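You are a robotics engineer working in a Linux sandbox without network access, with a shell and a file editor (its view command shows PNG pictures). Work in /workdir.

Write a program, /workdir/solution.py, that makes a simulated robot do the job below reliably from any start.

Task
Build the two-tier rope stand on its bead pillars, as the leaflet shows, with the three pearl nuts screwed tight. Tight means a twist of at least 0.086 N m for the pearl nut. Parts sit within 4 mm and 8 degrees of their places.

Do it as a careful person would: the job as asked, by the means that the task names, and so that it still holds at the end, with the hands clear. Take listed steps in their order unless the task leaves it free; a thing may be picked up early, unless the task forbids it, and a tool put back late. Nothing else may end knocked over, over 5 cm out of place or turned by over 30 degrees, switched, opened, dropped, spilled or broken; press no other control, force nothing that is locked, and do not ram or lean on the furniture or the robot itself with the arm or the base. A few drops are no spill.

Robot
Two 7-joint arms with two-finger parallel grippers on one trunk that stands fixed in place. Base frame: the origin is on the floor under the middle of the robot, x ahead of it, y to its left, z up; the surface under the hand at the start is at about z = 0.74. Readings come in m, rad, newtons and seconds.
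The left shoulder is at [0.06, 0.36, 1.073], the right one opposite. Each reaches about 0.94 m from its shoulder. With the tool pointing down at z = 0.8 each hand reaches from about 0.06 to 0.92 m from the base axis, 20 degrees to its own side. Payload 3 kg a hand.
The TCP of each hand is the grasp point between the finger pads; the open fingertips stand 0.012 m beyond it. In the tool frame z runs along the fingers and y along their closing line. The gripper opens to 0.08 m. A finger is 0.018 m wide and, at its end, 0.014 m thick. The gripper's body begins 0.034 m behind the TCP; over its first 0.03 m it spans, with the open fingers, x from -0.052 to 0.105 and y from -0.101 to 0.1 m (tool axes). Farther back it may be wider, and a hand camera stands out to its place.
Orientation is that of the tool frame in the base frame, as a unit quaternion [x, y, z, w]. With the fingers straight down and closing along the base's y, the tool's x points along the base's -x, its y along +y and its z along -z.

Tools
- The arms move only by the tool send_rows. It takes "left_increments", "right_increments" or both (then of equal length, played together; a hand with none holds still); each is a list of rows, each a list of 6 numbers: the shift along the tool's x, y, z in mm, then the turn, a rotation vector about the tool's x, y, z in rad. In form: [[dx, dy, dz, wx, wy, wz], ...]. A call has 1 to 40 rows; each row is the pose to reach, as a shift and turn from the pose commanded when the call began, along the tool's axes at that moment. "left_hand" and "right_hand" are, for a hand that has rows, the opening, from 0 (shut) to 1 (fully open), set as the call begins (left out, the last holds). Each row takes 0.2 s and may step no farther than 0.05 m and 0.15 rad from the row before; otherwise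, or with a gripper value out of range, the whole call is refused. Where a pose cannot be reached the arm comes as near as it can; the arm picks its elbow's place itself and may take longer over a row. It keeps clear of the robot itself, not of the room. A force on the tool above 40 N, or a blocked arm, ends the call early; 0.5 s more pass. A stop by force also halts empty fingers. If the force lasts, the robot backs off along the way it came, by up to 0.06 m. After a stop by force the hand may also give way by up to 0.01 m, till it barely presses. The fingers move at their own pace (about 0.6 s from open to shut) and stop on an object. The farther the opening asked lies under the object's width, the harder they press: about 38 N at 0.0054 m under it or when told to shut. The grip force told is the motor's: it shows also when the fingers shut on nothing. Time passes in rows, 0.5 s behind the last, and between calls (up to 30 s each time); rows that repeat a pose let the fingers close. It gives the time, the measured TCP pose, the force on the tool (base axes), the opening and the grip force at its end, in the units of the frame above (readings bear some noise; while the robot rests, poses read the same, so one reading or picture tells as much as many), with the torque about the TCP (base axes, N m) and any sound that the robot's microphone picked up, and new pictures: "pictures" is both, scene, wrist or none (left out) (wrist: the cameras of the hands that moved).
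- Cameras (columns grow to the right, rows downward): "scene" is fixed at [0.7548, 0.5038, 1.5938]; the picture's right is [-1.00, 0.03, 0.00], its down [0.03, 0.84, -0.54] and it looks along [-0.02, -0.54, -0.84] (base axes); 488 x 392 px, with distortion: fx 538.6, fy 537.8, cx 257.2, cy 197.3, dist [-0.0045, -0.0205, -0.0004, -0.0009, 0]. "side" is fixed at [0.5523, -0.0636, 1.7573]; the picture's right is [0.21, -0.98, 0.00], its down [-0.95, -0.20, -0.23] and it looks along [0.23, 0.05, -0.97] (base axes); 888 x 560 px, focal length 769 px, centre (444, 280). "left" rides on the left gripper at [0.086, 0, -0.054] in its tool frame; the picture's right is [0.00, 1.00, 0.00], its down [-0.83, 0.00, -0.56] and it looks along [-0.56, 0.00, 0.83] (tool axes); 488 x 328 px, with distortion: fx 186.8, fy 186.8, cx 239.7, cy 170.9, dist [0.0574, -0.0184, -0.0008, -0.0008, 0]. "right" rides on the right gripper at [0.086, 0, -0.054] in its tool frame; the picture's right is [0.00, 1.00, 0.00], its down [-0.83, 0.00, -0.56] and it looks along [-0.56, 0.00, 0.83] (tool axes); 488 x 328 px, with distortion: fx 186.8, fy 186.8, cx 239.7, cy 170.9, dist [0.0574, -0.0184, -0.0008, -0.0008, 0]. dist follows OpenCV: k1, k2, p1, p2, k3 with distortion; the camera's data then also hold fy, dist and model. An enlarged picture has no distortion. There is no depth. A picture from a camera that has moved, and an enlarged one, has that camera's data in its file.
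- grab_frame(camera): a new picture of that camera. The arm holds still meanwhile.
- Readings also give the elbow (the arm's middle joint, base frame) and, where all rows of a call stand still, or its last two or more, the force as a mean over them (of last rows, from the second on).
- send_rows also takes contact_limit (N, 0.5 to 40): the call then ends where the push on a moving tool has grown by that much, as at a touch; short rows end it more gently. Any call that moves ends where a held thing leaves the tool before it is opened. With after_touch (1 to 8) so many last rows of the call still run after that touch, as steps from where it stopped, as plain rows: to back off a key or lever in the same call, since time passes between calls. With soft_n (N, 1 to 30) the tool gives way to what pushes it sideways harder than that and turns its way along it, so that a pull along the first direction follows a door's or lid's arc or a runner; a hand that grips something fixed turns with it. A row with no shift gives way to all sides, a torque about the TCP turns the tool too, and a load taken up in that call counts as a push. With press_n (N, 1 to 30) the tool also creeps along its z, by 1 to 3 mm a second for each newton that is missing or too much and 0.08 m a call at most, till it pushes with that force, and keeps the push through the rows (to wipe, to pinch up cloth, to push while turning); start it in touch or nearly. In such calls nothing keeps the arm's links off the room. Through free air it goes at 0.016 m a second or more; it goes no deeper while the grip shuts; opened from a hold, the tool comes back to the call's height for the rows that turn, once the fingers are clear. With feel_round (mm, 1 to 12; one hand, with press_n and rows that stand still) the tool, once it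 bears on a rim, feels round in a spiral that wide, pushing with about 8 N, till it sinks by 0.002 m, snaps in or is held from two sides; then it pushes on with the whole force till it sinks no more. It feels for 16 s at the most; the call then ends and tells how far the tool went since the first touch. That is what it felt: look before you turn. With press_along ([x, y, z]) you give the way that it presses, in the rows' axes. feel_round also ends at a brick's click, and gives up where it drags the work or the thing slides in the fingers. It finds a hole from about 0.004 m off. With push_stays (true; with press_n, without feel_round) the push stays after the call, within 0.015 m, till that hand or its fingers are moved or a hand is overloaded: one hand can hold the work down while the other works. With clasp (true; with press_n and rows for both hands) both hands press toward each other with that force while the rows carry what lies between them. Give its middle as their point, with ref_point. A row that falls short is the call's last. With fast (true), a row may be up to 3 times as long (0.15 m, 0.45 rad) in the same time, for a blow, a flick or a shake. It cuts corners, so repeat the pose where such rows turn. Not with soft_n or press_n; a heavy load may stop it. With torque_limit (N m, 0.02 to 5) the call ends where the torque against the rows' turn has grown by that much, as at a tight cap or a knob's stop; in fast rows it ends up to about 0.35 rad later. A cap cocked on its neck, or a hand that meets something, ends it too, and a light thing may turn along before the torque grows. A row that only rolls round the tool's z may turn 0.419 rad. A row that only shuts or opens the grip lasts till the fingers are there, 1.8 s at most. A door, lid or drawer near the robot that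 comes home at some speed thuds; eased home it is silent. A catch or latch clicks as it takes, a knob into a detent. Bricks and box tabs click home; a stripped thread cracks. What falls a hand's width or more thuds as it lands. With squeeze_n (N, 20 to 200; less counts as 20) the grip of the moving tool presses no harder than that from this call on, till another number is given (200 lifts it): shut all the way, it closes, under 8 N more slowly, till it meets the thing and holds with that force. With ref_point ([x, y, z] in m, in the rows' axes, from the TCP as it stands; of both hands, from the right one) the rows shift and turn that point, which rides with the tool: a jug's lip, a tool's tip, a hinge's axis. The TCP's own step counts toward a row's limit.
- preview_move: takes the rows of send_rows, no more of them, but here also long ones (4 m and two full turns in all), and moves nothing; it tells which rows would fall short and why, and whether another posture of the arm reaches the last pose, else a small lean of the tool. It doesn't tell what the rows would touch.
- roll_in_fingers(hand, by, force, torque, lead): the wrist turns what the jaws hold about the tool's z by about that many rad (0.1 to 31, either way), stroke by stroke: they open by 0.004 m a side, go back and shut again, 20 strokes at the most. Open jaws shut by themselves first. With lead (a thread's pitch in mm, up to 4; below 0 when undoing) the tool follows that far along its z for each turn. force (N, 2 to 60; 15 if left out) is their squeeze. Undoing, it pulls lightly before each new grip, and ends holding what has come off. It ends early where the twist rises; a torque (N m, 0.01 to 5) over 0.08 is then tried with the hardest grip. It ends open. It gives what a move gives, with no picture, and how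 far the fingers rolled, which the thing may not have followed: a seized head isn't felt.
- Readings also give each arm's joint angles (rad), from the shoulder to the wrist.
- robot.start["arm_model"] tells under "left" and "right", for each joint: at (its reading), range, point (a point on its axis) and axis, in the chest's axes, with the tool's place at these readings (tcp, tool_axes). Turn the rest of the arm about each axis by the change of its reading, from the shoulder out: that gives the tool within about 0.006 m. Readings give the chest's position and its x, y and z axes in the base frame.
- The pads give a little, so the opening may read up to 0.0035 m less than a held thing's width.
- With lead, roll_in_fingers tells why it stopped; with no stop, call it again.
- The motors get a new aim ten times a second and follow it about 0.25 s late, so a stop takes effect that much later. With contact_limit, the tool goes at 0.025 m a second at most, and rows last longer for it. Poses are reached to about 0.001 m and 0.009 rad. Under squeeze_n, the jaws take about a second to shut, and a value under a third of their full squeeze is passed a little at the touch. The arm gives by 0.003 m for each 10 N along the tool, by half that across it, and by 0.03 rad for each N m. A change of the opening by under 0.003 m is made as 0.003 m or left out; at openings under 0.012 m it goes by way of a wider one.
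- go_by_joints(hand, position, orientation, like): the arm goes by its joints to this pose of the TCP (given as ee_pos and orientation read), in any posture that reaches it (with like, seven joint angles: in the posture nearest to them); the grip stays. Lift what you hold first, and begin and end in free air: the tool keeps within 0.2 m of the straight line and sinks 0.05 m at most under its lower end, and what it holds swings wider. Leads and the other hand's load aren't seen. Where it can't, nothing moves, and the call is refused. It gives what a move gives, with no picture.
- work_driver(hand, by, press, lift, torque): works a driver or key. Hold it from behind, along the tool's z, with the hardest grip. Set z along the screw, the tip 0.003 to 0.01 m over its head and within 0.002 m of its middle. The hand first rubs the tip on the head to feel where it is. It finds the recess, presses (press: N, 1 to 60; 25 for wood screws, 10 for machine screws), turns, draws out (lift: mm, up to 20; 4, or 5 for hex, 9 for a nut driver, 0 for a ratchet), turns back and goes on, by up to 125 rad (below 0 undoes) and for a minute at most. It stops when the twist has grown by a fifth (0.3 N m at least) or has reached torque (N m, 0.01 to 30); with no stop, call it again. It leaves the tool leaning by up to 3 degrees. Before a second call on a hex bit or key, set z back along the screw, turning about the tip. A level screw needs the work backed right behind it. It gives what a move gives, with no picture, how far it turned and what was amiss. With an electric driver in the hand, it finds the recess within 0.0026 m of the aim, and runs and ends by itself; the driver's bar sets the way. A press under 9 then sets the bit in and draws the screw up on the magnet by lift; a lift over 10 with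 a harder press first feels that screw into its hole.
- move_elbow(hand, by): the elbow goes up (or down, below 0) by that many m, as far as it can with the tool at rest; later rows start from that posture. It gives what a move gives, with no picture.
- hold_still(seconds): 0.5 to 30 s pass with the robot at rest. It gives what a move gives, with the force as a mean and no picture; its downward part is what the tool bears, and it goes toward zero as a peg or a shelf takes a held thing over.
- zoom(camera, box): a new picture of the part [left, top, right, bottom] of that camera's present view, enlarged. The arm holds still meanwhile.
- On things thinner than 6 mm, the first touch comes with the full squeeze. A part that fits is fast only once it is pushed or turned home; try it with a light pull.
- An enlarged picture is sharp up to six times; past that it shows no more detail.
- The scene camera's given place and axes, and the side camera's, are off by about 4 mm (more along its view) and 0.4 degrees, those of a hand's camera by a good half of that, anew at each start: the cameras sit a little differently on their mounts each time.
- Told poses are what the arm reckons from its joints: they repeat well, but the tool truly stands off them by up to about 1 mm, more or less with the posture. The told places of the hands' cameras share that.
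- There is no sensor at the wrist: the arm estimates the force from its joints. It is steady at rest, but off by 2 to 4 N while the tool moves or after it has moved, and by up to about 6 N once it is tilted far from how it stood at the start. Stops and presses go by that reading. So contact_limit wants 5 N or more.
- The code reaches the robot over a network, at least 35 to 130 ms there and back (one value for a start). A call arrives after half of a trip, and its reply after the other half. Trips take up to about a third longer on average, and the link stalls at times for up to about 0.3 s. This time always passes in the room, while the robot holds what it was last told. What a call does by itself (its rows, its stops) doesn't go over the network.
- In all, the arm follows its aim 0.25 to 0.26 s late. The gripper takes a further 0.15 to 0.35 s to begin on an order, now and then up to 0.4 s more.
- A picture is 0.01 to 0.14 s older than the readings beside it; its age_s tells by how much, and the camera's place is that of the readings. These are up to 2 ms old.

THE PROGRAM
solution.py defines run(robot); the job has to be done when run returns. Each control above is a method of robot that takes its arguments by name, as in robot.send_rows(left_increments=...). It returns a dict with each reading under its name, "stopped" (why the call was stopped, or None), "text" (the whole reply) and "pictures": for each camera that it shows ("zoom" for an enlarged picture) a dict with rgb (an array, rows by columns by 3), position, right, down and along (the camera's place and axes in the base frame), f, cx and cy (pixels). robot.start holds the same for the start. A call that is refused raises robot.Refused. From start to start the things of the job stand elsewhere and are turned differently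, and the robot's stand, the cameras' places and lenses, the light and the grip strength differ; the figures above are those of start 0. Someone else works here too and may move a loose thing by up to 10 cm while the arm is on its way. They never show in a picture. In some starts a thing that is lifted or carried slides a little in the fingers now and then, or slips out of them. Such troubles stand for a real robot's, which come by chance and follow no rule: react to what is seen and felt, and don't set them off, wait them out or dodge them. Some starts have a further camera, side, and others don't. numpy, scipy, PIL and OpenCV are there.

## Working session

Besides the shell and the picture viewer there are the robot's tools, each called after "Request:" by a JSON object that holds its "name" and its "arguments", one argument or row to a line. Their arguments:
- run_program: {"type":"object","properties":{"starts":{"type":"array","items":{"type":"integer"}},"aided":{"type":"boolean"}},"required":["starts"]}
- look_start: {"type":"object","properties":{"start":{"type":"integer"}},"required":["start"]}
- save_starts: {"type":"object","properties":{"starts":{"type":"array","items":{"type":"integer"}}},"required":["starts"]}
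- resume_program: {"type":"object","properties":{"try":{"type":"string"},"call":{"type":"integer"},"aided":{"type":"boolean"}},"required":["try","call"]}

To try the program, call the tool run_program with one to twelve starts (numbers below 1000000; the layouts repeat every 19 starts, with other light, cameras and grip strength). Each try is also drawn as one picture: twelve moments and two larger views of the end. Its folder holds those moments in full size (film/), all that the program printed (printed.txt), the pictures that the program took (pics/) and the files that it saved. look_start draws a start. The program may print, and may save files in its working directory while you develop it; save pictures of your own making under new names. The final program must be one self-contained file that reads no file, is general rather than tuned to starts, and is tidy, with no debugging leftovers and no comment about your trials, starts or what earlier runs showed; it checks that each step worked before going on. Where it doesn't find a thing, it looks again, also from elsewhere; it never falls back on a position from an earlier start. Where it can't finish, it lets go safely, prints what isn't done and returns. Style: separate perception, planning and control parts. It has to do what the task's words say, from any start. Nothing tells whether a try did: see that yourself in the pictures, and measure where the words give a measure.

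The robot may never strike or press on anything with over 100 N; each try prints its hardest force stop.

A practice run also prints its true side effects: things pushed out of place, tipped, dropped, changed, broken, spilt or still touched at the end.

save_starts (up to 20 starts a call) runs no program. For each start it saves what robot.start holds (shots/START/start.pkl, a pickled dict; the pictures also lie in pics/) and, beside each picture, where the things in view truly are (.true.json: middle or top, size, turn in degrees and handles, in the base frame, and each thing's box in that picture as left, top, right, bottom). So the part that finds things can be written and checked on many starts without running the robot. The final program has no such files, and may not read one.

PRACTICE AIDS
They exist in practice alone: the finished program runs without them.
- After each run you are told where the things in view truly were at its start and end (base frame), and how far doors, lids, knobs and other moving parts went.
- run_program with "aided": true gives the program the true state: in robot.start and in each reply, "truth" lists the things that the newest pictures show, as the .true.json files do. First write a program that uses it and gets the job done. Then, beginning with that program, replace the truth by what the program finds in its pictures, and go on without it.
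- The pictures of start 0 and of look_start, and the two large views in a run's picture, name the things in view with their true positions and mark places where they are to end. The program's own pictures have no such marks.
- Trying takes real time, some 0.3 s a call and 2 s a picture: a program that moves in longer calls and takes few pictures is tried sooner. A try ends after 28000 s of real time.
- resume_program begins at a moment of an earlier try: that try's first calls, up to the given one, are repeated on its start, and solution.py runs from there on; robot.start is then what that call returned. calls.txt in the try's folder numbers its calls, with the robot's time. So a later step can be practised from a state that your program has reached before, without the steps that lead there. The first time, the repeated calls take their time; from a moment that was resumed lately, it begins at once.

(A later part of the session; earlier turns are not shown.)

```bash
cd /workdir && f=runs/032_start164/log.txt; n=$(grep -n "stopped" $f | grep -v "as much as was asked\|left the tool" | head -1 | cut -d: -f1); sed 's/q \[[^]]*\]//' $f | sed -n "$((n-14)),$((n+5))p" | cut -c1-250; echo; grep "recognise.*nut" $f | cut -c1-150
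```

```text
[912]    245 406.9 l [0.4601, 0.33, 0.9794] w 0.08 0.0 f [2.4, 1.6, -1.1] tz -0.05  {} 
[918]    247 414.0 r [0.71, -0.1882, 0.9527] w 0.0798 0.1 f [-0.7, 0.9, -0.2] tz 0.06  {'right_hand': 1.0} 
[919]    248 415.3 r [0.7413, -0.1698, 0.9501] w 0.0798 0.0 f [0.7, -1.1, -0.3] tz 0.06  {'right_hand': 1.0} 
[921]     ~ 251 fit_part pearl [ 0.7418 -0.027   0.797 ] tilt 0 share 0.05 ERR [47.8  7.  25. ] tilt 0/0
[922]     ~ 252 fit_part pearl [0.6709 0.008  0.7984] tilt 0 share 0.02 ERR [-23.1  42.   26.4] tilt 0/0
[922]     ~ 253 fit_part pearl [ 0.6683 -0.0682  0.8004] tilt 0 share 0.04 ERR [-25.7 -34.2  28.4] tilt 0/0
[927]     ~ 254 recognise [ 0.7008 -0.0408  0.7748] pearl [ 0.6952 -0.0351  0.7732] tilt 0 ERR [ 1.2 -1.1  1.2] tilt 0/0
[929]     ~ 255 recognise [ 0.6656 -0.2017  0.7633] nut [ 0.6688 -0.201   0.7705] tilt 0 ERR [-1.2 -1.  -1.5] tilt 0/0
[929] > 255 put_on 2
[953] > 255 drag pearl [ 0.6952 -0.0351  0.7732] tilt 0
[1016]    256 455.3 r [0.7083, -0.092, 0.8815] w 0.0798 0.0 f [0.3, 1.5, -0.8] tz 0.02  {'right_hand': 1.0} 
[1018]    257 456.5 r [0.7045, -0.0822, 0.8729] w 0.0798 0.1 f [0.0, 1.7, 0.9] tz 0.0  {'right_hand': 1.0} 
[1023]    258 460.5 r [0.705, -0.0829, 0.7972] w 0.0798 0.1 f [-1.3, 1.9, 1.3] tz 0.07  {'contact_limit': 6.0} stopped in row 9 (right hand): the force on the tool changed by as much as was asked; the commanded pose now lies on the row's line, as far
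[1027]    259 461.3 r [0.7047, -0.0827, 0.797] w 0.0796 0.1 f [-1.1, 0.8, 4.6] tz 0.07  {} 
[1035]    260 463.2 r [0.7096, -0.1061, 0.7967] w 0.0796 0.1 f [0.5, -0.3, 2.5] tz 0.04  {'contact_limit': 12.0} stops so far: 1, the hardest at 40 N|stopped in row 3 (right hand): the force on the tool passed its limit at 40 N (the readings are from
[1038]    261 464.8 r [0.7092, -0.1059, 0.8717] w 0.0798 0.0 f [1.2, 0.8, 1.0] tz 0.04  {} stops so far: 1, the hardest at 40 N
[1038] > 261 survey
[1041]     ~ 264 fit_part pearl [ 0.7379 -0.0264  0.7976] tilt 0 share 0.08 ERR [41.9 17.6 25.6] tilt 0/0
[1042]     ~ 265 fit_part pearl [0.6712 0.0096 0.8002] tilt 0 share 0.1 ERR [-24.8  53.6  28.2] tilt 0/0
[1043]     ~ 266 fit_part pearl [ 0.6704 -0.0682  0.7979] tilt 0 share 0.0 ERR [-25.6 -24.2  25.9] tilt 0/0

[36]     ~ 30 recognise [ 0.6721 -0.2803  0.7652] nut [ 0.6709 -0.2765  0.7702] tilt 0 ERR [ 0.9 -1.5 -1.8] tilt 0/0
[37]     ~ 31 recognise [ 0.6719 -0.3576  0.7652] nut [ 0.6709 -0.352   0.7703] tilt 0 ERR [ 0.9 -2.  -1.7] tilt 0/0
[38]     ~ 32 recognise [ 0.6722 -0.201   0.7652] nut [ 0.6706 -0.2008  0.7709] tilt 0 ERR [ 0.6 -0.8 -1.1] tilt 0/0
[929]     ~ 255 recognise [ 0.6656 -0.2017  0.7633] nut [ 0.6688 -0.201   0.7705] tilt 0 ERR [-1.2 -1.  -1.5] tilt 0/0
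[1993]     ~ 543 recognise [ 0.6068 -0.2189  0.7652] nut [ 0.6128 -0.2205  0.7718] tilt 0 ERR [-0.2  0.5 -0.2] tilt 0/0
```

```bash
cd /workdir && f=runs/032_start163/log.txt; sed 's/q \[[^]]*\]//' $f | awk '/DROP/{c++} c==1' | grep -E "DROP|pick_up|drag|contact|fit_part|fit_stand|recognise" | sed 's/  */ /g; s/stopped in row \([0-9]*\).*/STOP\1/' | cut -c1-150 | head -48
```

```text
[224] DROP 3 pearl [1, 1, 1] [5. 3.] [([5.0, 3.0, 23.0], 0)]
[229] ~ 130 fit_part pearl [ 0.7393 -0.0285 0.7989] tilt 0 share 0.01 ERR [40.3 -2.5 26.9] tilt 0/0
[229] ~ 131 fit_part pearl [0.6721 0.0119 0.7968] tilt 0 share 0.0 ERR [-26.9 37.9 24.8] tilt 0/0
[230] ~ 132 fit_part pearl [ 0.6697 -0.0675 0.7976] tilt 0 share 0.07 ERR [-29.3 -41.5 25.6] tilt 0/0
[235] ~ 136 fit_part pearl [ 0.7349 -0.0299 0.7962] tilt 0 share 0.08 ERR [35.9 -3.9 24.2] tilt 0/0
[236] ~ 137 fit_part pearl [0.67 0.0086 0.7975] tilt 0 share 0.06 ERR [-29. 34.6 25.5] tilt 0/0
[237] ~ 138 fit_part pearl [ 0.6716 -0.0663 0.7982] tilt 0 share 0.18 ERR [-27.4 -40.3 26.2] tilt 0/0
[242] ~ 139 recognise [ 0.6974 -0.0188 0.774 ] pearl [ 0.6984 -0.0263 0.7723] tilt 0 ERR [-0.6 -0.3 0.3] tilt 0/0
[281] > 139 drag pearl [ 0.6984 -0.0263 0.7723] tilt 0
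[357] 143 195.1 r [0.6934, -0.0262, 0.7996] w 0.0 20.6 f [0.4, 2.0, 2.2] tz 0.15 {'contact_limit': 6.0} STOP9
[370] 145 198.1 r [0.6932, -0.0649, 0.7993] w 0.0 20.4 f [0.3, 3.5, 2.6] tz 0.13 {'contact_limit': 12.0} 
[376] ~ 149 fit_part pearl [ 0.7402 -0.0308 0.798 ] tilt 0 share 0.11 ERR [42.2 29.2 26. ] tilt 0/0
[377] ~ 150 fit_part pearl [0.6697 0.0094 0.8012] tilt 0 share 0.12 ERR [-28.3 69.4 29.2] tilt 0/0
[378] ~ 151 fit_part pearl [ 0.67 -0.0667 0.7972] tilt 0 share 0.12 ERR [-28. -6.7 25.2] tilt 0/0
[383] ~ 152 recognise [ 0.6733 -0.0836 0.774 ] blue [ 0.6717 -0.0842 0.7727] tilt 0 ERR [ 0.7 -0.2 0.7] tilt 0/0
[394] ~ 153 recognise [ 0.6997 -0.0605 0.774 ] pearl [ 0.6989 -0.0601 0.7733] tilt 0 ERR [ 0.9 -0.1 1.3] tilt 0/0
[462] > 153 drag pearl [ 0.6989 -0.0601 0.7733] tilt 0
[535] 155 243.6 r [0.7272, -0.098, 0.7973] w 0.08 0.1 f [1.2, -0.8, 1.2] tz 0.22 {'contact_limit': 6.0} STOP9
[547] 157 246.1 r [0.7496, -0.1112, 0.7972] w 0.08 0.1 f [1.7, -0.6, 3.1] tz 0.09 {'contact_limit': 12.0} 
[551] ~ 161 fit_part pearl [ 0.7357 -0.0283 0.7966] tilt 0 share 0.07 ERR [24.7 39.7 24.6] tilt 0/0
[552] ~ 162 fit_part pearl [0.678 0.0095 0.7962] tilt 0 share 0.19 ERR [-33. 77.5 24.2] tilt 0/0
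[552] ~ 163 fit_part pearl [ 0.67 -0.0684 0.7968] tilt 0 share 0.01 ERR [-41. -0.4 24.8] tilt 0/0
[555] ~ 164 recognise [ 0.6715 -0.0842 0.774 ] blue [ 0.671 -0.0823 0.769 ] tilt 55 ERR [-0. 1.7 -3. ] tilt 55/0
[557] ~ 165 recognise [ 0.7115 -0.0694 0.774 ] pearl [ 0.7106 -0.068 0.7734] tilt 0 ERR [-0.4 0. 1.4] tilt 0/0
[593] > 165 drag pearl [ 0.7106 -0.068 0.7734] tilt 0
[631] 168 291.0 r [0.731, -0.1104, 0.7979] w 0.08 0.1 f [-2.9, 0.0, 1.0] tz -0.06 {'contact_limit': 6.0} STOP9
[639] 170 293.0 r [0.7422, -0.116, 0.7976] w 0.08 0.0 f [-5.6, 0.6, 4.6] tz 0.0 {'contact_limit': 12.0} 
[644] ~ 174 fit_part pearl [ 0.7363 -0.0294 0.7997] tilt 0 share 0.08 ERR [15.3 41.6 27.7] tilt 0/0
[645] ~ 175 fit_part pearl [0.6691 0.0063 0.8023] tilt 0 share 0.12 ERR [-51.9 77.3 30.3] tilt 0/0
[645] ~ 176 fit_part pearl [ 0.6705 -0.0679 0.8002] tilt 0 share 0.13 ERR [-50.5 3.1 28.2] tilt 0/0
[648] ~ 177 recognise [ 0.6725 -0.0848 0.774 ] blue [ 0.6716 -0.0843 0.7732] tilt 66 ERR [ 0.6 -0.3 1.2] tilt 66/0
[652] ~ 178 recognise [ 0.7188 -0.0731 0.774 ] pearl [ 0.7208 -0.0716 0.7732] tilt 0 ERR [-0.2 -0.6 1.2] tilt 0/0
[657] > 178 pick_up right pearl [ 0.7208 -0.0716 0.7732] tilt 0 [ 0.7228 -0.0751 0.7807 120. -0. 0. ]
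[665] ~ 182 fit_part pearl [ 0.7207 -0.0712 0.773 ] tilt 0 share 0.75 ERR [-0.3 -0.2 1. ] tilt 0/0
[672] 184 312.1 r [0.7231, -0.0756, 0.8166] w 0.0366 0.0 f [1.3, 0.2, 0.1] tz 0.16 {'contact_limit': 6.0} STOP1
[689] > 186 pick_up right pearl [ 0.7207 -0.0712 0.773 ] tilt 0 [ 0.7238 -0.0765 0.7789 -60. -18. 0. ]
[699] ~ 191 fit_part pearl [ 0.7201 -0.0711 0.7734] tilt 0 share 0.75 ERR [ 0.1 -0.1 1.4] tilt 0/0
[706] 193 332.3 r [0.7243, -0.0776, 0.7857] w 0.0366 0.0 f [-1.0, 0.5, -0.8] tz 0.09 {'contact_limit': 6.0} STOP4
[724] > 195 pick_up right pearl [ 0.7201 -0.0711 0.7734] tilt 0 [ 0.7221 -0.0745 0.7809 120. -0. 0. ]
[735] ~ 200 fit_part pearl [ 0.7201 -0.0708 0.7731] tilt 0 share 0.79 ERR [ 0.1 -0.8 1.1] tilt 0/0
[740] 202 353.3 r [0.7223, -0.0743, 0.8174] w 0.0366 0.0 f [0.4, 1.7, 0.6] tz 0.08 {'contact_limit': 6.0} STOP1
[770] > 204 pick_up right pearl [ 0.7201 -0.0708 0.7731] tilt 0 [ 0.7232 -0.0761 0.779 -60. -18. 0. ]
[782] ~ 209 fit_part pearl [ 0.72 -0.0702 0.7733] tilt 0 share 0.78 ERR [-0. -0.2 1.3] tilt 0/0
[788] 211 375.2 r [0.7245, -0.0776, 0.7848] w 0.0366 0.2 f [-1.2, 2.2, 1.9] tz -0.16 {'contact_limit': 6.0} STOP4
[816] > 213 pick_up right pearl [ 0.72 -0.0702 0.7733] tilt 0 [ 0.722 -0.0736 0.7808 120. -0. 0. ]
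[827] ~ 218 fit_part pearl [ 0.7202 -0.0706 0.773 ] tilt 0 share 0.77 ERR [ 0.2 -0.6 1. ] tilt 0/0
[834] 220 397.9 r [0.7218, -0.0744, 0.8173] w 0.0366 0.1 f [-0.6, -0.2, 0.7] tz 0.02 {'contact_limit': 6.0} STOP1
[856] > 222 pick_up right pearl [ 0.7202 -0.0706 0.773 ] tilt 0 [ 0.7232 -0.0759 0.7789 -60. -18. 0. ]
```

```bash
cd /workdir && ls && cat build.sh && wc -l src/* && ls runs | tail -20
```

```text
build.sh
dev
old
pics
runs
shots
solution.py
src
start0
tmp
view
#!/bin/sh
# usage: build.sh [extra dev files]
cd /workdir; cat src/a_*.py src/b*.py src/c_*.py src/d_*.py src/e_*.py "$@" > solution.py; python -m pyflakes solution.py 2>/dev/null; python -c "import ast;ast.parse(open('/workdir/solution.py').read())"; wc -l solution.py
  270 src/a_head.py
  200 src/b1_view.py
  109 src/b2_shapes.py
  178 src/b3_find.py
  218 src/b4_eye.py
  360 src/c_plan.py
  124 src/d_hand.py
  436 src/e_job.py
 1895 total
028_start2011
028_start2012
029_start2006
030_start2006
031_start151
031_start152
031_start153
031_start154
031_start155
031_start156
031_start157
031_start158
032_start159
032_start160
032_start161
032_start162
032_start163
032_start164
032_start165
032_start166
```

```bash
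cd /workdir && cat src/e_job*
```

```text
# ======================================================================================
# Control: the steps of the job
# ======================================================================================

PATIENCE = 25  # steps in a row that may pass without the job getting on
SQUEEZE = {"blue": 25, "pearl": 25, "nut": 25, "large": 25, "small": 60}

# From where the left hand looks around (x, y, yaw), and mirrored the right one.
VANTAGES = [(0.72, 0.17, 0.0), (0.74, 0.17, -3.1), (0.72, 0.0, -1.6), (0.6, 0.1, 0.0), (0.68, 0.36, 0.0)]
VANTAGE_HEIGHT = 0.95

DRAG_OPENINGS = (0.0, 0.045, FULL_OPENING)
DRAG_PRESS = 7  # N

NUT_GRIP = 0.0085  # of the TCP over the pearl's middle, so that the open fingers pass over the tray's rim
NUT_OPENING = 0.034
FIRST_TURN, STROKE, NIP = 0.5, 4.8, 0.8
FREE_TURN = 2 * np.pi * THREAD_TRAVEL / THREAD_PITCH - 3.0  # a nut is sure to run freely for so long
PRESSING = {"press_n": 10, "push_stays": True}  # keeps the stand from turning with a nut
SLIP_SINK = 0.0009  # a nip sinks by more than this only if the fingers slip round the nut
HARD_SQUEEZE = 40


class Job:
    """Does the leaflet's steps one by one, each by what the world shows at the time."""

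    def __init__(self, robot):
        start = robot.start
        chest = Thing("chest", np.array(start["chest position"]), np.transpose(start["chest axes"]))
        shoulders = {side: chest.at(start["arm_model"][side]["point"][0]) for side in ("left", "right")}
        self.world = World()
        self.shoulders = list(shoulders.values())
        self.hands = [Hand(robot, side, self.world, shoulders) for side in shoulders]
        self.active = None  # the hand that is over the board
        self.home = None  # the stand as it stood before it was first slid
        self.setbacks = (Setback, robot.Refused, ValueError, cv2.error)  # the last two: a picture that nothing fits

    # ---- the order of things ----

    def build(self):
        """Takes step after step; after a setback it gets clear, looks around and goes on from what it finds."""
        best, tries, upset = -1, 0, True
        while tries < PATIENCE:
            tries += 1
            try:
                if upset:
                    self.get_clear()
                    self.survey()
                    tries += 4 * bool(self.world.missing())  # a search in vain counts five times
                    self.empty_hands()
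                step = self.next_step()
                if step is None:
                    return
                step()
                upset = False
            except self.setbacks as setback:
                print(f"Setback: {setback}.")
                upset = True
            progress = len(self.world.fitted()) + len(self.world.snug) + len(self.world.tight)
            if progress > best:
                best, tries = progress, 0
                for hand in self.hands:
                    hand.plan.tried.clear()

    def next_step(self):
        world = self.world
        if world.stand_lost:
            raise Setback("the large tray is not to be seen")
        if len(world.tight) == 3:
            return self.slide_home if self.home and can_slide(world, self.home.place) else None
        if max(apart(world.stand.sites(0), shoulder).max() for shoulder in self.shoulders) > 0.795:
            spot = work_spot(world, self.shoulders)
            if spot is not None and apart(spot, world.stand.place) > 0.012:
                return partial(self.slide_stand, world.stand.moved(spot - world.stand.place))
        if len(world.snug) == 3:
            return partial(self.tighten_nut, min(world.snug - world.tight.keys()))
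        for rod in world.nut_turn.keys() - world.snug:
            return partial(self.screw_nut, rod)
        return partial(self.put_on, farthest_seat(world))

    def undone(self):
        world = self.world
        counts = [(9 - sum(world.beads_on), "bead(s) not threaded"), (1 - world.top_on, "small tray not put on"),
                  (3 - len(world.tight), "nut(s) not screwed tight")]
        return [f"{count} {what}" for count, what in counts if count]

    def finish(self):
        """Sets down whatever is still held and takes both hands away."""
        for step in [self.get_clear, self.empty_hands] + [partial(self.park, hand) for hand in self.hands]:
            try:
                step()
            except self.setbacks as setback:
                print(f"Setback: {setback}.")

    # ---- getting about and looking around ----

    def park(self, hand):
        hand.travel(make_pose(hand.plan.parking, 0.0))
        hand.unwind()

    def use(self, hand):
        """Takes the other hand out of the way."""
        if self.active not in (None, hand):
            self.park(self.active)
        self.active = hand

    def get_clear(self):
        """Lets go of whatever is not being carried, and rises."""
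        hand = self.active
        if hand is None or hand.aim[2] > VANTAGE_HEIGHT - 0.02:
            return
        if not hand.held:
            hand.open(max(hand.opening + 0.012, OPENING["small"]))
        top = raised(hand.aim, VANTAGE_HEIGHT - 0.015 - hand.aim[2])
        while not hand.plan.reaches(top, slack=0.004) and apart(top, hand.plan.shoulder) > 0.6:
            top = shifted(top, -0.01 * heading(hand.plan.bearing(top)))
        hand.move(raised(hand.aim, min(0.04, top[2] - hand.aim[2])), top, step=0.015)

    def survey(self):
        """Looks from one place after another till all parts are accounted for."""
        world = self.world
        if self.active and self.active.eye.calibrated and world.missing():
            self.active.eye.search()
        for x, y, yaw in VANTAGES:
            for hand in sorted(self.hands, key=lambda hand: hand is not self.active):
                if hand.eye.calibrated and not world.missing():
                    continue
                side = hand.plan.mirror[1]
                self.use(hand)
                hand.travel(make_pose([x, side * y, VANTAGE_HEIGHT], side * yaw), None if hand.held else FULL_OPENING)
                if not hand.eye.calibrated:
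                    hand.eye.calibrate()
                hand.eye.search()
        if not world.first_places and not world.stand_lost:
            world.first_places = [thing.place for thing in world.loose + [world.stand]]

    # ---- taking and leaving things ----

    def choose(self, things, then=None):
        """The free hand, the thing and the pose for the cheapest grasp, or None."""
        choices = []
        for hand, thing in product([hand for hand in self.hands if not hand.held], things):
            cost, pose = hand.plan.grasp(thing, *[partial(then, hand)] if then else [])
            if pose is not None:
                choices.append((cost + 0.3 * (hand is not self.active), hand, thing, pose))
        return min(choices, key=lambda choice: choice[0])[1:] if choices else None

    def grip(self, hand, thing, pose, measure):
        """Closes on a thing where `measure` finds it from close by. Gives it as it is then held."""
        self.use(hand)
        hand.plan.tried.append(pose)
        expected, hover = thing, HOVER[thing.kind]
        hand.travel(backed(pose, hover), opening_for(thing, self.world))
        thing = measure()
        pose = hand.plan.amended(pose, expected, thing)
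        if pose is None:
            raise Setback(f"there is no room to take the {NAMES[thing.kind]} this way")
        hand.move(backed(pose, hover), backed(pose, 0.035))
        if hand.feel(pose) > 0.003:
            raise Setback(f"the fingers met something beside the {NAMES[thing.kind]}")
        hand.shut(SQUEEZE[thing.kind])
        if not hand.grips(thing.kind):
            raise Setback(f"the fingers missed the {NAMES[thing.kind]}")
        return thing

    def pick_up(self, hand, thing, pose):
        world = self.world
        thing = self.grip(hand, thing, pose, partial(hand.eye.measure_loose, thing))
        held = in_hand(thing, hand.pose)
        world.held[hand.side] = held if thing.is_tray else held.moved([0.0, -held.place[1], 0.0])
        world.loose.remove(thing)
        hand.move(raised(hand.aim, 0.025), step=0.015)

    def set_down(self, hand):
        """Stands the held thing on a free spot; if it can't stand yet, lays it so that it can be stood up next."""
        self.use(hand)
        held = hand.held
        _, pose = hand.plan.resting(held)
        if pose is None and not held.is_tray:
            _, pose = hand.plan.resting(held, like=hand.aim)
        if pose is None:
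            raise Setback(f"there is no place to set the {NAMES[held.kind]} down")
        hand.plan.tried.append(pose)
        hand.travel(raised(pose, 0.03))
        if hand.feel(pose) > 0.006:
            raise Setback(f"the place for the {NAMES[held.kind]} is not free")
        hand.open(OPENING[held.kind])
        hand.move(backed(hand.aim, 0.03))
        self.get_clear()
        self.survey()

    def empty_hands(self):
        for hand in self.hands:
            if hand.held:
                self.set_down(hand)

    def drag(self, part):
        """Drags a bead or nut under a fingertip to where there is more room. Tells whether it could."""
        options = [(*hand.plan.drag(part, opening), opening, hand) for hand in self.hands for opening in DRAG_OPENINGS]
        _, pose, shift, opening, hand = min(options, key=lambda option: option[0])
        if pose is None:
            return False
        self.use(hand)
        hand.plan.tried.append(pose)
        hand.travel(raised(pose, DRAG_HOVER), opening)
        self.world.loose.remove(part)
        if not 0.002 < hand.feel(raised(pose, -0.006)) < 0.01:
            raise Setback(f"the finger did not get onto the {NAMES[part.kind]}")
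        hand.move(raised(hand.aim, -DRAG_PRESS * GIVE))
        hand.feel(shifted(hand.aim, shift), 12.0)
        hand.move(raised(hand.aim, DRAG_HOVER), step=0.015)
        self.survey()
        return True

    def slide_home(self):
        self.slide_stand(self.home, tries=3)
        self.home = None

    def slide_stand(self, goal, tries=1):
        """Slides the stand over the board by its uppermost rim. The first pinch may turn it; later ones don't."""
        world = self.world

        def rim():
            return world.top_seat() if world.top_on else world.stand

        def target():
            return Thing(rim().kind, np.r_[goal.place[:2], rim().place[2]], goal.turn)

        def measure():
            hand.eye.look()
            hand.eye.measure_stand()
            hand.eye.note_parts()
            return rim()

        def cost_there(hand, held):
            there = hand.plan.holding(held, target())
            way = np.linspace(hand.plan.holding(held, rim()), there, 8)
            return hand.plan.crowding([*way, raised(there, 0.11)], OPENING["large"], balls_of(world.loose))

        choice = self.choose([rim()], cost_there)
        if choice is None:
            raise Setback("the stand cannot be taken hold of")
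        hand, _, pose = choice
        for attempt in range(tries):
            self.grip(hand, rim(), pose, measure)
            self.home = self.home or world.stand
            pose = hand.plan.holding(rim().within(tool_at(hand.aim)), target())
            run_up = [shifted(pose, (pose[:3] - goal.place) * [0.15, 0.15, 0.0])] if attempt else []
            world.stand_lost = True
            hand.move(*run_up, pose, step=0.01)
            hand.open(OPENING[rim().kind])
            world.stand, world.stand_lost = goal, False
            hand.move(raised(hand.aim, HOVER[rim().kind]))
            measure()
            if apart(world.stand.place, goal.place) < 0.002 and abs(wrap(world.stand.yaw - goal.yaw)) < 0.04:
                break

    # ---- putting parts on the rods ----

    def fetch(self, seat):
        """Picks up a part for this seat, or else moves one so that it can be picked up next."""
        def is_askew(held):
            return not held.is_tray and abs(held.axis[1]) > 0.05

        def cost_to_seat(hand, held):
            return np.inf if is_askew(held) else hand.plan.seating(held, seat, 0.0)[0] if held.is_tray else 0.0

        def cost_to_stand(hand, held):
            return np.inf if is_askew(held) else hand.plan.resting(held)[0]

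        things = [thing for thing in self.world.loose if thing.kind == seat.kind]
        if not things:
            raise Setback(f"no {NAMES[seat.kind]} is to be seen")
        fallen_in = [thing for thing in things if is_among_rods(thing, self.world)]
        for group in (fallen_in, things):
            choice = self.choose([thing for thing in group if thing.stands], cost_to_seat)
            if choice:
                self.pick_up(*choice)
                return
            choice = self.choose(group, cost_to_stand) or self.choose(group)
            if choice:
                self.pick_up(*choice)
                self.set_down(choice[0])
                return
            if any(self.drag(thing) for thing in group if not thing.is_tray):
                return
        raise Setback(f"the {NAMES[seat.kind]} cannot be taken hold of")

    def aim_at_seat(self, hand, rod):
        """Carries the held part over its rod and aims it by sight. Gives the pose that has it at the rod's tip."""
        world, eye = self.world, hand.eye
        _, pose = hand.plan.seating(hand.held, world.open_seats()[rod], hand.aim[3])
        if pose is None:
            return None
        hand.plan.tried.append(pose)
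        for _ in range(3):
            hand.travel(raised(pose, STAGING))
            eye.look()
            close = eye.measure_held()
            eye.measure_stand([] if hand.held.is_tray else [close, eye.close_up(world.stand.at(0.085 * UP), 0.07)])
            seat, earlier = world.open_seats()[rod], pose
            pose = min(hand.plan.seatings(hand.held, seat), key=lambda seated: abs(seated[3] - earlier[3]))
            pose = raised(pose, rise_of(seat, world))
            if np.linalg.norm(pose[:3] - earlier[:3]) < 0.005 and np.abs(pose[3:] - earlier[3:]).max() < 0.05:
                return pose
        raise Setback(f"the {NAMES[seat.kind]} does not keep its place in the fingers")

    def put_on(self, rod):
        """Puts the next part on this rod, or the small tray on all three, and checks that it sits there."""
        world = self.world
        if not world.held:
            self.fetch(world.open_seats()[rod])
        hand = next((hand for hand in self.hands if hand.held), None)
        if hand is None:
            return
        self.use(hand)
        at_tip = self.aim_at_seat(hand, rod) if hand.held.kind == world.open_seats()[rod].kind else None
        if at_tip is None:
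            self.set_down(hand)
            return

        seat = world.open_seats()[rod]
        rise = rise_of(seat, world)
        if seat.kind == "nut":  # it is to touch the thread
            depth, enough = rise + 0.003, 0.0025
        else:
            depth = rise - max(hand.plan.shortfall(raised(at_tip, -rise), seat, world.obstacles()), 0.001)
            enough = min(depth - 0.002, 0.012)
        hand.move(raised(at_tip, 0.005))
        for limit in (6.0, 12.0):
            hand.feel(raised(at_tip, -depth), limit)
            sunk = at_tip[2] - hand.pose[2]
            if sunk >= enough:
                break
        if sunk < (0.0 if seat.kind == "nut" else 0.007):
            raise Setback(f"the {NAMES[seat.kind]} does not go on")
        if seat.kind == "nut":
            held = world.held.pop(hand.side)
            hand.move(hand.plan.holding(held, held.on(tool_at(hand.aim)).moved(0.0, -FIRST_TURN * UP)))
        hand.open(OPENING[seat.kind])
        hand.move(raised(hand.aim, sunk + (0.06 if seat.is_tray else STAGING)))
        hand.eye.look()
        if not hand.eye.sees_on(seat):
            raise Setback(f"the {NAMES[seat.kind]} is not on its seat")
        world.fill(rod)

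    # ---- screwing ----

    def go_over_nut(self, rod, yaw_of):
        """Brings the nearer hand over a nut, turned as `yaw_of` its middle yaw tells. Gives the hand."""
        place = self.world.nut_seat(rod).place
        hand = min(self.hands, key=lambda hand: apart(place, hand.plan.shoulder) + 0.05 * (hand is not self.active))
        self.use(hand)
        hand.travel(make_pose(place + 0.05 * UP, yaw_of(hand.plan.middle_yaw(place))), NUT_OPENING)
        hand.eye.look()
        hand.eye.measure_stand()
        return hand

    def grip_nut(self, hand, rod, yaw, squeeze):
        """Closes on a nut where the last view shows it."""
        world = self.world
        seat = world.nut_seat(rod)
        nut = hand.eye.sees_on(seat)
        if nut is None or world.nut_turn[rod] > 2 * FREE_TURN:
            del world.nut_turn[rod]
            world.snug.discard(rod)
            raise Setback("the nut is not going down its stud")
        world.stand = world.stand.moved(np.r_[nut.place[:2] - seat.place[:2], 0.0])
        pose = make_pose(world.nut_seat(rod).place + NUT_GRIP * UP, yaw)
        hand.move(raised(pose, 0.008), pose, step=0.015)
        hand.shut(squeeze)
        if not hand.grips("nut"):
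            raise Setback("the fingers missed the nut")

    def screw_nut(self, rod):
        """Runs a nut down its stud stroke by stroke till it is snug."""
        world = self.world
        hand = self.go_over_nut(rod, lambda middle: middle + STROKE / 2)
        wound_back = hand.aim[3]
        while rod not in world.snug:
            self.grip_nut(hand, rod, wound_back, SQUEEZE["nut"])
            if world.nut_turn[rod] + STROKE < FREE_TURN:
                world.nut_turn[rod] += STROKE
                hand.spin(STROKE, sink=STROKE / (2 * np.pi) * THREAD_PITCH)
            else:
                self.nip_up(hand, rod)
            hand.open(NUT_OPENING)
            hand.move(raised(hand.aim, 0.012))
            if rod not in world.snug:
                hand.spin(hand.aim[3] - wound_back)
                hand.eye.look()
        hand.move(raised(hand.aim, 0.03))

    def nip_up(self, hand, rod):
        """Turns a lightly gripped nut on in short nips till the fingers slip round it, which makes them sink."""
        hand.spin(0.0, **PRESSING)
        for _ in range(round(STROKE / NIP)):
            height = hand.pose[2]
            self.world.nut_turn[rod] += NIP
            hand.spin(NIP, rate=0.12, **PRESSING)
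            if height - hand.pose[2] > SLIP_SINK:
                self.world.snug.add(rod)
                break
        hand.let_up(PRESSING["press_n"])

    def tighten_nut(self, rod):
        """Turns a snug nut on with a hard grip, a little at a time, till the wrist feels well over the twist asked."""
        world = self.world
        outward = world.stand.yaw + rod * THIRD  # so turned, the fingers keep away from the rim
        hand = self.go_over_nut(rod, lambda middle: middle + wrap(outward - middle, np.pi))
        self.grip_nut(hand, rod, hand.aim[3], HARD_SQUEEZE)
        hand.spin(0.0, **PRESSING)
        at_rest = hand.twist
        for count in range(8):
            hand.spin(0.045, **PRESSING)
            if count >= 2 and hand.twist - at_rest > 2.5 * TIGHT:
                break
        twist = hand.twist - at_rest
        hand.let_up(PRESSING["press_n"])
        hand.open(NUT_OPENING)
        hand.move(raised(hand.aim, 0.04))
        if twist < 1.5 * TIGHT:
            world.snug.discard(rod)
            raise Setback("the nut is not tight yet")
        world.tight[rod] = twist


def run(robot):
    job = Job(robot)
    job.build()
    job.finish()
    undone = job.undone()
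    twists = ", ".join(f"{twist:.2f}" for twist in job.world.tight.values())
    print(f"Not done: {', '.join(undone)}." if undone else f"The stand is built; its nuts took {twists} N m.")
```

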